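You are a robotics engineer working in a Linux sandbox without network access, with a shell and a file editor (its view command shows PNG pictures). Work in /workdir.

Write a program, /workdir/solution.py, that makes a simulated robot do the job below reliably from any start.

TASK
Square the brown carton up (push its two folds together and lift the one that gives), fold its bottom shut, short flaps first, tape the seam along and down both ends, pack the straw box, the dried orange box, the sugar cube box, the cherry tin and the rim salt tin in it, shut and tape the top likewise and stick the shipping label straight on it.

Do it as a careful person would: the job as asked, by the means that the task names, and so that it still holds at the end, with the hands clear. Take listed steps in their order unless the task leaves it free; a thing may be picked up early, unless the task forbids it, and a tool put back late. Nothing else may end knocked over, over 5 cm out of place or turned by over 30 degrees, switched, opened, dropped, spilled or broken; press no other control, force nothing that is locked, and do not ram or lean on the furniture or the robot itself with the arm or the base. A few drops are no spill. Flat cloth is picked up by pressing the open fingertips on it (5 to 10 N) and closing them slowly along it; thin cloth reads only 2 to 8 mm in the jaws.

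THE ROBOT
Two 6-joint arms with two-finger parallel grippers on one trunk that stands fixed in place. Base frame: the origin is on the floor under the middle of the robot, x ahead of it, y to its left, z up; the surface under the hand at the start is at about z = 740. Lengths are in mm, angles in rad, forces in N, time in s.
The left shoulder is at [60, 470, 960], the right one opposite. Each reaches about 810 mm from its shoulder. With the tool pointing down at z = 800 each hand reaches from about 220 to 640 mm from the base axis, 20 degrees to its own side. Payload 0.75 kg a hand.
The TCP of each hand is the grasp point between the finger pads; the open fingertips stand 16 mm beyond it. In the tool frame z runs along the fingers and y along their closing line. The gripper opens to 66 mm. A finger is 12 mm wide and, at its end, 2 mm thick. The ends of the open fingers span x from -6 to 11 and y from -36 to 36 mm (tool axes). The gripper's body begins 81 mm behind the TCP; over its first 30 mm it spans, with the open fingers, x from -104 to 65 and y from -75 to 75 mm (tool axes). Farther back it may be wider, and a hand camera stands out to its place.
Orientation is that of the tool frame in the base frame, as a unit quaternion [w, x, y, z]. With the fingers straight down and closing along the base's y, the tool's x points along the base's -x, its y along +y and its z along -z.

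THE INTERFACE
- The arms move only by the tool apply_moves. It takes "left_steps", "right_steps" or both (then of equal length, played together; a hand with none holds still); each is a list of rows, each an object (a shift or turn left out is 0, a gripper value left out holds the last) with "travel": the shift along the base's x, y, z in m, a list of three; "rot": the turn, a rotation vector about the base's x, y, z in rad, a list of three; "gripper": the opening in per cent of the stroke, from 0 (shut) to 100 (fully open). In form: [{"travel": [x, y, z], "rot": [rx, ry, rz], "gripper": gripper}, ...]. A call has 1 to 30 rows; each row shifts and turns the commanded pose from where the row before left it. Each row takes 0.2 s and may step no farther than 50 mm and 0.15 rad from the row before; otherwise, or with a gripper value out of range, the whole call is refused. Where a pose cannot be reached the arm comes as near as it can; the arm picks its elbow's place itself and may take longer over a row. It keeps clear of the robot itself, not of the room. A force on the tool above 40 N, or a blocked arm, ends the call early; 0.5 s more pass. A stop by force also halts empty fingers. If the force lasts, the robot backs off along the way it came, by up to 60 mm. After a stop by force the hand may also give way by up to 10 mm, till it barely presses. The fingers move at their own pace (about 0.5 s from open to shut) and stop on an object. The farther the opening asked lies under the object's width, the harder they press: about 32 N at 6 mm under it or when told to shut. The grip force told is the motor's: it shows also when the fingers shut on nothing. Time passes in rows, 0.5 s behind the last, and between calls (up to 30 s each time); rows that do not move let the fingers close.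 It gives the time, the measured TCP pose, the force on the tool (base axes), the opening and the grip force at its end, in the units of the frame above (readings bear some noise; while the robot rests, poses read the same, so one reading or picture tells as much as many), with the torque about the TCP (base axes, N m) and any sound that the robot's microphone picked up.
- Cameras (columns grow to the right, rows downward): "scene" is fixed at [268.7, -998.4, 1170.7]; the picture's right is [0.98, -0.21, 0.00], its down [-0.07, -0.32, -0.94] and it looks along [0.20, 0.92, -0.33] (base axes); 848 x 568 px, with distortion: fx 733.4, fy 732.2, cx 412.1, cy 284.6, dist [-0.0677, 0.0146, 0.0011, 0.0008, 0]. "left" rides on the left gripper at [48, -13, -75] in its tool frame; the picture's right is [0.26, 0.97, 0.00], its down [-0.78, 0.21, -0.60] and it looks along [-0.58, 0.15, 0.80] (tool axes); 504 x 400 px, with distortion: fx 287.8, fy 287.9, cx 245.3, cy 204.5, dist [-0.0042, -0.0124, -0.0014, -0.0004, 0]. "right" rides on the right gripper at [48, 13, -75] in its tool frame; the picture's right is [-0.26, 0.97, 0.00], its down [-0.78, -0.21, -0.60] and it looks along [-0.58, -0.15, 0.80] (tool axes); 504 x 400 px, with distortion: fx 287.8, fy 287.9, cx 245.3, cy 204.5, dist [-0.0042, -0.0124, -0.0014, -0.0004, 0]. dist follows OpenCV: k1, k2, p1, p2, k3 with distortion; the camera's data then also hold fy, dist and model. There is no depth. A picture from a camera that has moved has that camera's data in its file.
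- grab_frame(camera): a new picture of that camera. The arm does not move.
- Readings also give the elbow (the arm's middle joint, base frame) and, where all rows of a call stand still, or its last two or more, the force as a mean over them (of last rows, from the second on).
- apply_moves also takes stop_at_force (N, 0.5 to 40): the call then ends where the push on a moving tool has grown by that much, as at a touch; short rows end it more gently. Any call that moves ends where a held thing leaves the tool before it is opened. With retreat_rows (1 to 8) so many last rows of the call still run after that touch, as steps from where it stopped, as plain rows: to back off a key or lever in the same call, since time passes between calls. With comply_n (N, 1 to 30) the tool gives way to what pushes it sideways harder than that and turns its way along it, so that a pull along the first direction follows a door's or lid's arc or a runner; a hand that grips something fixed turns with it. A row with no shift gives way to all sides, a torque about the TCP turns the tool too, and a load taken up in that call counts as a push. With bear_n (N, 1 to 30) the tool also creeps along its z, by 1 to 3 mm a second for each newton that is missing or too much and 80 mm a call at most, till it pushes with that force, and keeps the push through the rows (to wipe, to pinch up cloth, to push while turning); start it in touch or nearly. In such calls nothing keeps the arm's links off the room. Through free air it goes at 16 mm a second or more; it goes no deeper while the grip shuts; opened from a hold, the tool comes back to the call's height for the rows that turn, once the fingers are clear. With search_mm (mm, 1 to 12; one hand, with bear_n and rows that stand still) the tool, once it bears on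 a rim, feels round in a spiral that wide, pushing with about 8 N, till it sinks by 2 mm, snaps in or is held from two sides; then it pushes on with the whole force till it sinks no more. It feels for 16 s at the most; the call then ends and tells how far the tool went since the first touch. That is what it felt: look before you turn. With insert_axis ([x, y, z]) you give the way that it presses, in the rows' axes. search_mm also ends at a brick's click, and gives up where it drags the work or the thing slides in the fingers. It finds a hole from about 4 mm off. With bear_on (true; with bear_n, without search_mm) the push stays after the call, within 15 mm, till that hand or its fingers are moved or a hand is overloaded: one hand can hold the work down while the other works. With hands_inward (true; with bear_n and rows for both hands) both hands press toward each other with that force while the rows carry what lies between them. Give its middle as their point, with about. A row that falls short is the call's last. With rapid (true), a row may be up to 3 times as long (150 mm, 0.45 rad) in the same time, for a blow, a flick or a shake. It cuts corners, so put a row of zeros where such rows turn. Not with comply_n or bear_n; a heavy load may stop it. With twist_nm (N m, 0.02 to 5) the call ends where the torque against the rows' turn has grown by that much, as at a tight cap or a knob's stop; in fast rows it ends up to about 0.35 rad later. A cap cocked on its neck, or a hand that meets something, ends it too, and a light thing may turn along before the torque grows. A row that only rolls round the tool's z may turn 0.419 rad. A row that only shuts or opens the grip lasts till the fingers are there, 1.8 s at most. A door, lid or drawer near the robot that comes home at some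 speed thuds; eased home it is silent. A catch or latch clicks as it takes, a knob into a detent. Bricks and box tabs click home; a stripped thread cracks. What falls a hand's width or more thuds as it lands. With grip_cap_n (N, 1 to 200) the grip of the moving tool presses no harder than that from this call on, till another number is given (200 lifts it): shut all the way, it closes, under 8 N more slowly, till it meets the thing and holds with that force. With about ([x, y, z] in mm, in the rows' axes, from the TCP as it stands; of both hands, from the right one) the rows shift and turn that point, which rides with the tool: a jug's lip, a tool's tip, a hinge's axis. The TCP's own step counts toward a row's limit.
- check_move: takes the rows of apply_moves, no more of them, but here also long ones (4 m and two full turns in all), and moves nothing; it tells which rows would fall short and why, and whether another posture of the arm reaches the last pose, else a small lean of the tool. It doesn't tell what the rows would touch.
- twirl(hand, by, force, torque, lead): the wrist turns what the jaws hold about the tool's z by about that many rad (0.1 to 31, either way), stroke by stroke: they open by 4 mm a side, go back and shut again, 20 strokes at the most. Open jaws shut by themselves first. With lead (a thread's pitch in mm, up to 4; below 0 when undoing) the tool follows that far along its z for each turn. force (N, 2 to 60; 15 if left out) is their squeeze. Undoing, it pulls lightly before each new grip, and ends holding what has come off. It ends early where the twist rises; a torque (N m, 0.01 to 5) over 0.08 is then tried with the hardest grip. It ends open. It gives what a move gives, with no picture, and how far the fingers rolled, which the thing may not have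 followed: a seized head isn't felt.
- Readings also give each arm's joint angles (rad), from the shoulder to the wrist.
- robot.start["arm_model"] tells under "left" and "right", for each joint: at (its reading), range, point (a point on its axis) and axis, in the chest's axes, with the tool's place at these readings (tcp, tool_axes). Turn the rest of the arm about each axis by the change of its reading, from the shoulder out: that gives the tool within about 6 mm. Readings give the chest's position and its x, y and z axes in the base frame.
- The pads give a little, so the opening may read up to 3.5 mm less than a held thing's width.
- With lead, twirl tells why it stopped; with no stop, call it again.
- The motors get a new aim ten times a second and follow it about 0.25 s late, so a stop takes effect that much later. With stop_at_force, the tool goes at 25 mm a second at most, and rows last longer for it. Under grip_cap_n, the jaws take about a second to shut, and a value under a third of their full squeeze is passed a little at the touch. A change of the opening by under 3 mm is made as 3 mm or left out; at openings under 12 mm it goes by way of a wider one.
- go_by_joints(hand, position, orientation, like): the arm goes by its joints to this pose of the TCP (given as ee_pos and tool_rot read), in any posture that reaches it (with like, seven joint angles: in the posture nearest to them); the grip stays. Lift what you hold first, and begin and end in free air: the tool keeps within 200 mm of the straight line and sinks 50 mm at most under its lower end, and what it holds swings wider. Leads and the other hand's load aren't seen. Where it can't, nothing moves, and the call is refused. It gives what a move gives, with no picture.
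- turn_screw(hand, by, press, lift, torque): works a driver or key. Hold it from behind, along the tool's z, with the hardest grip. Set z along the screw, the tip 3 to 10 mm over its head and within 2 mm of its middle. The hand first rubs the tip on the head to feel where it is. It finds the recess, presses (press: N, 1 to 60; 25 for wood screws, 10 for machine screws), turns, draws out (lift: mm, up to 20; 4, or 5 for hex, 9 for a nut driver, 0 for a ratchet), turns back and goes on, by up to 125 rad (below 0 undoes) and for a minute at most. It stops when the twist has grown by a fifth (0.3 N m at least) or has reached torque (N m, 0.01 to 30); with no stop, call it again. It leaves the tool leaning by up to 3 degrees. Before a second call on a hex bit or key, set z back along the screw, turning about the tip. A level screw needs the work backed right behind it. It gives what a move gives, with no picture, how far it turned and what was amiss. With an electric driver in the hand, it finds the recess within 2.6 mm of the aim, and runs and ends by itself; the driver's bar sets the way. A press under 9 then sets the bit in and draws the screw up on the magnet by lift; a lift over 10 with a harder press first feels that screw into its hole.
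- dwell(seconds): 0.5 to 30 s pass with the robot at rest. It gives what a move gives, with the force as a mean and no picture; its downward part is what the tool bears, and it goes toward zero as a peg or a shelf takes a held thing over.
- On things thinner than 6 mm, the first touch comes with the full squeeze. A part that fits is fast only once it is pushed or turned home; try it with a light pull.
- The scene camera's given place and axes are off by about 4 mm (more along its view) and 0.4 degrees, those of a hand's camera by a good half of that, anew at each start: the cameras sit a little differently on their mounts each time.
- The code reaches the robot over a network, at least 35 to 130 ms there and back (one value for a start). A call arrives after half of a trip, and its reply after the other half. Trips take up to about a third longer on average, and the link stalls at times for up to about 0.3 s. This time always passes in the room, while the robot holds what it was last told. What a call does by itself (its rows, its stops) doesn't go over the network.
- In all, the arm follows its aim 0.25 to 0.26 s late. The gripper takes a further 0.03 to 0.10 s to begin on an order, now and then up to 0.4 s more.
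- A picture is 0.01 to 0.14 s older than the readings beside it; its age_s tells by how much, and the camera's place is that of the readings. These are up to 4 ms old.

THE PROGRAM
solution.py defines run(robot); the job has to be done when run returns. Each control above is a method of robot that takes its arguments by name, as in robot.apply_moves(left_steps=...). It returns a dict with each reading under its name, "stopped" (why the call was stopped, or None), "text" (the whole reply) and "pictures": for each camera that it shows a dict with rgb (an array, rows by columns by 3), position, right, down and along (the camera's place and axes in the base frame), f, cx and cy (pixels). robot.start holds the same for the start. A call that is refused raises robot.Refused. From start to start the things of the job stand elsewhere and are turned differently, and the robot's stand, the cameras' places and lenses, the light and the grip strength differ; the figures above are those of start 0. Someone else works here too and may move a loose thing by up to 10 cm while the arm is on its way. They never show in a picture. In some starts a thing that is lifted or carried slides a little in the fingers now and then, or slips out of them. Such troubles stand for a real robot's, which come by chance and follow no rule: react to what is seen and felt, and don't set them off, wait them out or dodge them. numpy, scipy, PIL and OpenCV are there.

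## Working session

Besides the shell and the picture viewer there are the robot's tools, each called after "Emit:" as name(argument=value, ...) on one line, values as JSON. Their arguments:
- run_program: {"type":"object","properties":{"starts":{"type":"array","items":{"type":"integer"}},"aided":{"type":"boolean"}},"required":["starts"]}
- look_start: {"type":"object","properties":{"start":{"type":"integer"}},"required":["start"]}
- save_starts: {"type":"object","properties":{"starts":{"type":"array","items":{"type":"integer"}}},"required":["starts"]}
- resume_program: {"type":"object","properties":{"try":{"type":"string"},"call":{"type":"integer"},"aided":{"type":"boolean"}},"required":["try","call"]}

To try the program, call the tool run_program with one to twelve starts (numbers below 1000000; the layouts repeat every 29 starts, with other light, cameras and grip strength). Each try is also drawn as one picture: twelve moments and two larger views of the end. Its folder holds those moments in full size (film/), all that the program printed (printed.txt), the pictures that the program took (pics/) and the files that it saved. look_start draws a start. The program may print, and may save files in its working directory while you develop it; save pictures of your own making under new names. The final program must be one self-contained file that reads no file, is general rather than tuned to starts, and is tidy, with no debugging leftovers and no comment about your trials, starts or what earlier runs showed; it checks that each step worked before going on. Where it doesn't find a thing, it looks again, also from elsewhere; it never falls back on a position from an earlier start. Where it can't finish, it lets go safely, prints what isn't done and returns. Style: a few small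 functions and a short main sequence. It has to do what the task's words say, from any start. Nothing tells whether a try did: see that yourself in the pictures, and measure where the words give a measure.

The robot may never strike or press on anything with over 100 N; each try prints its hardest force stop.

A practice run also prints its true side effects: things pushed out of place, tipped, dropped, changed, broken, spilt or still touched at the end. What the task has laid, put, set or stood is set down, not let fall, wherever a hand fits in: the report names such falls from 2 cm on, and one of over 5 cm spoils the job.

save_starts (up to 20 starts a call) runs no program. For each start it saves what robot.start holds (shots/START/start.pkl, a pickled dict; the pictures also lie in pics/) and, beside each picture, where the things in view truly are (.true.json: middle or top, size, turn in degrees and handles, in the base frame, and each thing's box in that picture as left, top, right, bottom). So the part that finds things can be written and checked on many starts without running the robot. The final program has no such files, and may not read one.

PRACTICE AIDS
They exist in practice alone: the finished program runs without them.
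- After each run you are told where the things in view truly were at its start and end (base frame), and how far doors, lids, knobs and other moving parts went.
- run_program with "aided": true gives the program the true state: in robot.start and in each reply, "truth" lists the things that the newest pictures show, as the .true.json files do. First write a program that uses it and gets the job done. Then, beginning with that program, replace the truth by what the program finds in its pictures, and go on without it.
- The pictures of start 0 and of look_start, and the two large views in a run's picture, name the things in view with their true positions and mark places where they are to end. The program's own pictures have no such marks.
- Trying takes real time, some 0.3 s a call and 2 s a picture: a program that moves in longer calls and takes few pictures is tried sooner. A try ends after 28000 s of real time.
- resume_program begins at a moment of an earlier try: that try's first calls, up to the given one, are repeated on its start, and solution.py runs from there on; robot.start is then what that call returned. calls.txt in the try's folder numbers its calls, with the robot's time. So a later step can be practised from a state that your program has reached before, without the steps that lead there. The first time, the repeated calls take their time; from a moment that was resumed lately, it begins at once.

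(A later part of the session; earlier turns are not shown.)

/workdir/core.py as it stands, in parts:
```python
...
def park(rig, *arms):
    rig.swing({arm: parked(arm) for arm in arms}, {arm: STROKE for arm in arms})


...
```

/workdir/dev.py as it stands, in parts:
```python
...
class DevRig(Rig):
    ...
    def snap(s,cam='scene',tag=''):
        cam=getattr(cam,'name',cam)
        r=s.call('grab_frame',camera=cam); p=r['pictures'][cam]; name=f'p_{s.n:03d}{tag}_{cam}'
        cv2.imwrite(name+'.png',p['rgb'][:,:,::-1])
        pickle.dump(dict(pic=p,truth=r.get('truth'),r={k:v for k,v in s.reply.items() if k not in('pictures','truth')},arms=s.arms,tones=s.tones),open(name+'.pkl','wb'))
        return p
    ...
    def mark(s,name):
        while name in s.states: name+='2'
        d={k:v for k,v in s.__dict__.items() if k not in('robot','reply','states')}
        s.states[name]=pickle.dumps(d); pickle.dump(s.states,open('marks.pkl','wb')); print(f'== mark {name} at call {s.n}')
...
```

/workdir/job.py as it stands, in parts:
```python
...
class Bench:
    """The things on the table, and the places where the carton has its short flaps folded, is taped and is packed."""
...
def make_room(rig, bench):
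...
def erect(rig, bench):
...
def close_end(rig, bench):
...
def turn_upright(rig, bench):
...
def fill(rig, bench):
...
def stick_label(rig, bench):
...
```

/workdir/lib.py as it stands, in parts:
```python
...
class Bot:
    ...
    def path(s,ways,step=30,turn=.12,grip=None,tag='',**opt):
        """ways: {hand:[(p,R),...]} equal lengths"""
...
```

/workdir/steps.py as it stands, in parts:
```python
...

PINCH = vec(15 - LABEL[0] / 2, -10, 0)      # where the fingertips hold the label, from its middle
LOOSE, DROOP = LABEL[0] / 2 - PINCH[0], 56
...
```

```bash
cd /workdir; sed -i 's/^PINCH = vec(15 - LABEL\[0\] \/ 2, -10, 0)/PINCH = vec(15 - LABEL[0] \/ 2, 0, 0)/' steps.py; cat dev.py gun.py; cat > solution.py <<'E'
import sys; sys.path.insert(0,'/workdir')
from gun import *
from job import *
def run(robot):
    g=DevRig(robot)
    try:
        b=g.mem['bench']=Bench(g); g.mark('bench'); make_room(g,b); erect(g,b); close_end(g,b); turn_upright(g,b); fill(g,b); close_end(g,b); stick_label(g,b)
        park(g,*g.arms); print('DONE')
    except Failed as e:
        print('FAILED',e); g.snap()
E
cat pr.sh
```

```text
import pickle,sys,os
from core import *
np.set_printoptions(suppress=True,linewidth=200,precision=2)
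class DevRig(Rig):
    n=0; verbose=True
    def __init__(s,robot):
        s.truth={}; s.mem={}; s.states={}; super().__init__(robot)
    def take(s,r):
        s.seen=[]
        for t in r.get('truth') or []: s.truth[t['name']]=t; s.seen.append(t['name'])
        return super().take(r)
    def call(s,control,**k):
        r=super().call(control,**k); s.n+=1
        if control=='apply_moves':
            with open('load.pkl','ab') as f: pickle.dump([(a.name,a.q,a.true_joints(a.read),a.slack,s.force(a),np.array(r[a.name+'_wrist_torque'])) for a in s.arms],f)
        extra=[l for l in r['text'].split('\n') if not l.startswith(('stops so far','left_','right_','time_s','chest','left joints','right joints','pictures','truth'))]
        if extra and control!='grab_frame': print(f'  #{s.n} >>',extra)
        return r
    def show(s,tag='',*arms):
        for a in arms or s.arms:
            t,g=a.tool,a.goal
            print(f"#{s.n} {tag} {a.name[0]} p{np.round(t[:3,3]).astype(int)} e{np.round(t[:3,3]-g[:3,3],1)} er{np.round(np.degrees(rotvec(t[:3,:3]@g[:3,:3].T)),1)} F{np.round(s.force(a)).astype(int)} w{s.width(a)} q{np.round(a.read,1)}")
    def snap(s,cam='scene',tag=''):
        cam=getattr(cam,'name',cam)
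        r=s.call('grab_frame',camera=cam); p=r['pictures'][cam]; name=f'p_{s.n:03d}{tag}_{cam}'
        cv2.imwrite(name+'.png',p['rgb'][:,:,::-1])
        pickle.dump(dict(pic=p,truth=r.get('truth'),r={k:v for k,v in s.reply.items() if k not in('pictures','truth')},arms=s.arms,tones=s.tones),open(name+'.pkl','wb'))
        return p
    def look(s,arm=None,tag=''):
        name=arm.name if arm else 'scene'
        view=View(s.snap(name,tag),arm); s.tones.setdefault(name,view.balance(s.tones.get(name))); return view
    def angles(s,tag=''):
        import io,contextlib
        b=io.StringIO()
        with contextlib.redirect_stdout(b): s._angles('')
        l=b.getvalue().split(' ',1)[1].strip(); print(f'#{s.n} {tag}',l if l!=getattr(s,'_last','') else '='); s._last=l
    def _angles(s,tag=''):
        t=s.truth; c=t.get('brown carton',{}); i=t.get('brown carton inside',{})
        short=lambda k:''.join(w[0] if w not in('back','bottom') else {'back':'k','bottom':'B'}[w] for w in k.split()[2:]).replace('tf','T').replace('Bf','B')
        print(f'#{s.n} {tag}','front' ,c.get('centre') if 'brown carton' in s.seen else None,c.get('yaw'),c.get('tilt'),'in',i.get('top'),i.get('yaw'),' '.join(f"{short(k)}={t[k]['now']:.{1 if 'wall' in k else 0}f}" for k in sorted(s.seen) if 'now' in t[k] and 'carton' in k and abs(t[k]['now'])>.9 and 'back wall' not in k))
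    def item(s,it,tag,arm=None,grip=None):
        t=s.truth.get({'tape gun':'red tape gun'}.get(it.name,it.name),{}); fresh='' if t.get('name') in s.seen else 'STALE'
        out=f"#{s.n} {it.name[:6]} {tag} true {t.get('centre')} {t.get('yaw')} tilt {t.get('tilt')} {fresh}"
        if tag=='seen': out+=f" est {np.round(it.dbg[1],1)} score {it.dbg[0]:.2f} m {it.dbg[2]:.2f}"
        if arm: out+=f" w {s.width(arm)} e {np.round(arm.tool[:3,3]-arm.goal[:3,3],1)} F {np.round(s.force(arm))}"
        if grip is not None: out+=f" held {np.round(apply(arm.tool@inverse(grip),Z*it.size[2]/2),1)}"
        print(out)
    def lab(s,tag):
        t=s.truth['shipping label']; print(f'#{s.n} label {tag}',t['centre'],t['yaw'],'tilt',t['tilt'],t['foot_top_z'],{k:v for k,v in t.items() if k not in('name','centre','size','yaw','tilt','foot_top_z','box')} if tag=='dabbed' else '','' if 'shipping label' in s.seen else 'STALE','e',np.round(s.right.tool[:3,3]-s.right.goal[:3,3]),'F',np.round(s.force(s.right)),np.round(s.force(s.left)))
    def where(s,C,square=0,flaps=()):
        print(f'#{s.n} located',np.round(C[:3,3],1),round(bearing(C[:3,0])-90,1),'sq',round(square,1),np.round(flaps),'m',round(s.dbg[1],2),end=' | '); s.angles()
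    def mark(s,name):
        while name in s.states: name+='2'
        d={k:v for k,v in s.__dict__.items() if k not in('robot','reply','states')}
        s.states[name]=pickle.dumps(d); pickle.dump(s.states,open('marks.pkl','wb')); print(f'== mark {name} at call {s.n}')
    @classmethod
    def resume(cls,robot,run,name):
        s=cls.__new__(cls); s.states=pickle.load(open(f'/workdir/runs/{run}/marks.pkl','rb'))
        s.__dict__.update(pickle.loads(s.states[name])); s.robot=robot; s.heard=''
        s.states={k:s.states[k] for k in list(s.states)[:list(s.states).index(name)+1]}
        for a in s.arms: a.adrift=getattr(a,'adrift',False); a.load=getattr(a,'load',np.zeros(3))
        s.take(robot.start); pickle.dump(s.states,open('marks.pkl','wb')); return s
DOWN=turn(Y,180)
def cal0(rig):
    rig.left.offset=np.radians([0.53,-0.1,0.1,-0.14,-2.0,0.3]); rig.left.mount=vec(3.8,1.4,-3.6,*np.radians([.19,-.43,0]))
    rig.right.offset=np.radians([1.48,0.0,-0.02,-3.08,-1.0,1.97]); rig.right.mount=vec(-1.9,-.2,2.5,*np.radians([-.25,-.15,0]))
    for a in rig.arms: rig.resync(a)
def viewpose(arm,eye,at,down):
    return pose(eye,axes_from(np.array(at,float)-eye,y=np.array(down,float)))@inverse(arm.camera)
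def load(f):
    d=pickle.load(open(f,'rb')); cam=f.split('_')[-1][:-4]
    arm={'left':d['arms'][0],'right':d['arms'][1]}.get(cam); v=View(d['pic'],arm); v.d=d; v.balance(d.get('tones',{}).get(cam)); return v
def ortho(v,frame,ur,vr,s=3,grid=20,gamma=.55):
    """picture of the xy plane of frame; x to the right, y up"""
    u=np.arange(ur[0],ur[1],1/s); w=np.arange(vr[1],vr[0],-1/s); U,V=np.meshgrid(u,w)
    uv=v.project(apply(frame,np.stack([U,V,0*U],-1))).astype(np.float32)
    im=cv2.remap(v.rgb[:,:,::-1],uv[...,0],uv[...,1],cv2.INTER_CUBIC); im=np.clip(255*(im/255.)**gamma,0,255).astype(np.uint8); o=im.copy()
    for a in range(int(np.ceil(ur[0]/grid))*grid,ur[1],grid):
        c=int((a-ur[0])*s); cv2.line(o,(c,0),(c,9999),(0,255,0),1); cv2.putText(im,str(a),(c+2,12),0,.4,(0,255,255),1)
    for a in range(int(np.ceil(vr[0]/grid))*grid,vr[1],grid):
        c=int((vr[1]-a)*s); cv2.line(o,(0,c),(9999,c),(0,255,0),1); cv2.putText(im,str(a),(2,c-2),0,.4,(0,255,255),1)
    return cv2.addWeighted(im,.75,o,.25,0)

def overlay(v,parts,colours=None,size=200,pad=14,reach=3):
    marks,at,n=outline(v,parts,spacing=4)
    if len(at)<5: return None
    c=(at.min(0)+at.max(0))/2; r=np.ptp(at,axis=0).max()/2+pad; s=size/2/r
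    M=np.array([[s,0,size/2-s*c[0]],[0,s,size/2-s*c[1]]]); im=cv2.warpAffine(v.rgb[:,:,::-1],M,(size,size),flags=cv2.INTER_CUBIC)
    im=np.clip(255*(im/255.)**.7,0,255).astype(np.uint8); P=lambda p:tuple(np.round(M@np.r_[p,1]).astype(int).tolist())
    if colours:
        f,e=find_steps(*colours(v),at,n,reach)
        for p in e[f]: cv2.circle(im,P(p),1,(255,0,0),-1)
    for p in at: cv2.circle(im,P(p),0,(0,255,0),-1)
    return im
def sheet(ims,cols,name='/workdir/v/m.png'):
    ims=[i for i in ims if i is not None]; ims+=[ims[0]*0]*(-len(ims)%cols)
    cv2.imwrite(name,np.vstack([np.hstack(ims[k:k+cols]) for k in range(0,len(ims),cols)]))
from dev import *
from steps import *
ROLLER=vec(142,-50,0)
def gun_at(roller,s,psi):
    u=-Z*cos(psi)-s*sin(psi); w=np.cross(Z,s)
    return pose(roller,axes_from(w,x=u))@pose(-ROLLER)
def gs(g,tag=''):
    t=g.truth['red tape gun']; R=g.right
    print(g.n,tag,'gun',t['centre'],t['yaw'],t['tilt'],'in hand',np.round(apply(inverse(R.tool),np.array([t['centre'],t['handles'][0]])+(4,-2,0))).tolist() if 'red tape gun' in g.seen else None,{k:g.truth[k] for k in g.seen if 'tape' in k and 'gun' not in k})
def held(g):
    T=g.truth['red tape gun']; p=apply(inverse(g.right.tool),np.array([T['centre'],T['handles'][0]])+(4,-2,0)); d=p[0]-p[1]
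    beta=np.degrees(np.arctan2(d[2],d[0])); w=unit(np.cross(d,-Y)); u=turn(w,-np.degrees(np.arctan2(17,93.5)))@unit(d)
    return inverse(pose(p[0],np.column_stack([u,np.cross(w,u),w]))),beta
def dense(key,step=25):
    out=[key[0]]
    for a,b in zip(key,key[1:]):
        a,b=np.array(a,float),np.array(b,float); n=int(np.ceil(max(np.linalg.norm((b-a)[:2]),abs(b-a)[2]*3.3)/step))
        out+=[a+(b-a)*(i+1)/n for i in range(n)]
    return out
class Tp:
    def __init__(t,g,c,h):
        t.g,t.c,t.s=g,vec(*c),level(h+90); t.known=set(g.truth); t.H,_=held(g)
    def P(t,a,z,psi,x=0): return gun_at(t.c+t.s*a+Z*z+np.cross(Z,t.s)*x,t.s,psi)@t.H
    def rip(t): return 'heard: rip' in t.g.reply['text']
    def rep(t,tag,ang=True):
        g=t.g; R=g.right; h,b=held(g); r=apply(R.tool@inverse(h),ROLLER)-t.c; F=g.force(R); u=(R.tool@inverse(h))[:3,0]
        print(f'#{g.n} {tag} beta {b:.0f} roller along {r@t.s:.0f} across {r@np.cross(Z,t.s):.0f} z {r[2]:.0f} psi {np.degrees(np.arctan2(-u@t.s,-u[2])):.0f} F {F@t.s:.0f} {F[2]:.0f}',{k:g.truth[k] for k in g.seen if k not in t.known} or '',end=' ')
        g.angles() if ang else print()
def _gun(g,tag=''):
    T=g.truth['red tape gun']; H,b=held(g); R=g.right
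    print(f'#{g.n} {tag} gun',T['centre'],T['yaw'],T['tilt'],T['foot_top_z'][0],'grip at',np.round(H[:3,3],1),f'beta {b:.1f} w {g.width(R)} F',g.reply['right_gripper_force'],'e',np.round(R.tool[:3,3]-R.goal[:3,3]),np.round(R.read[3:],2),'' if 'red tape gun' in g.seen else 'STALE')
DevRig.gun=_gun
def true_gun(g):
    T=g.truth['red tape gun']; return pose(np.array(T['centre'])+(4,-2,0),turn(Z,T['yaw']))
def _tp(g,C,stage):
    R=g.right; h,b=held(g); G=inverse(C)@R.tool@inverse(h); r=apply(G,ROLLER); u=G[:3,0]; F=g.force(R)@C[:3,:3]
    e=(R.tool[:3,3]-R.goal[:3,3])@C[:3,:3]
    print(f'#{g.n} to {np.round(stage).astype(int)} beta {b:.0f} roller {r[0]:.0f} {ON_BOTTOM-r[2]:.0f} across {r[1]:.0f} psi {np.degrees(np.arctan2(-u[0],-u[2])):.0f} F {F[0]:.0f} {F[2]:.0f} e {np.round(e)}',end=' '); g.angles()
DevRig.tp=_tp
#!/bin/bash
# pr.sh run_startN from to
awk -v a=${2:-0} -v b=${3:-9999} '{ if (match($0,/#[0-9]+/)) n=substr($0,RSTART+1,RLENGTH-1)+0; if (n>=a && n<=b) print }' /workdir/runs/$1/printed.txt | grep -v '^  File\|^    ' | sed 's/\.0\b//g' | cut -c1-${4:-190}
```

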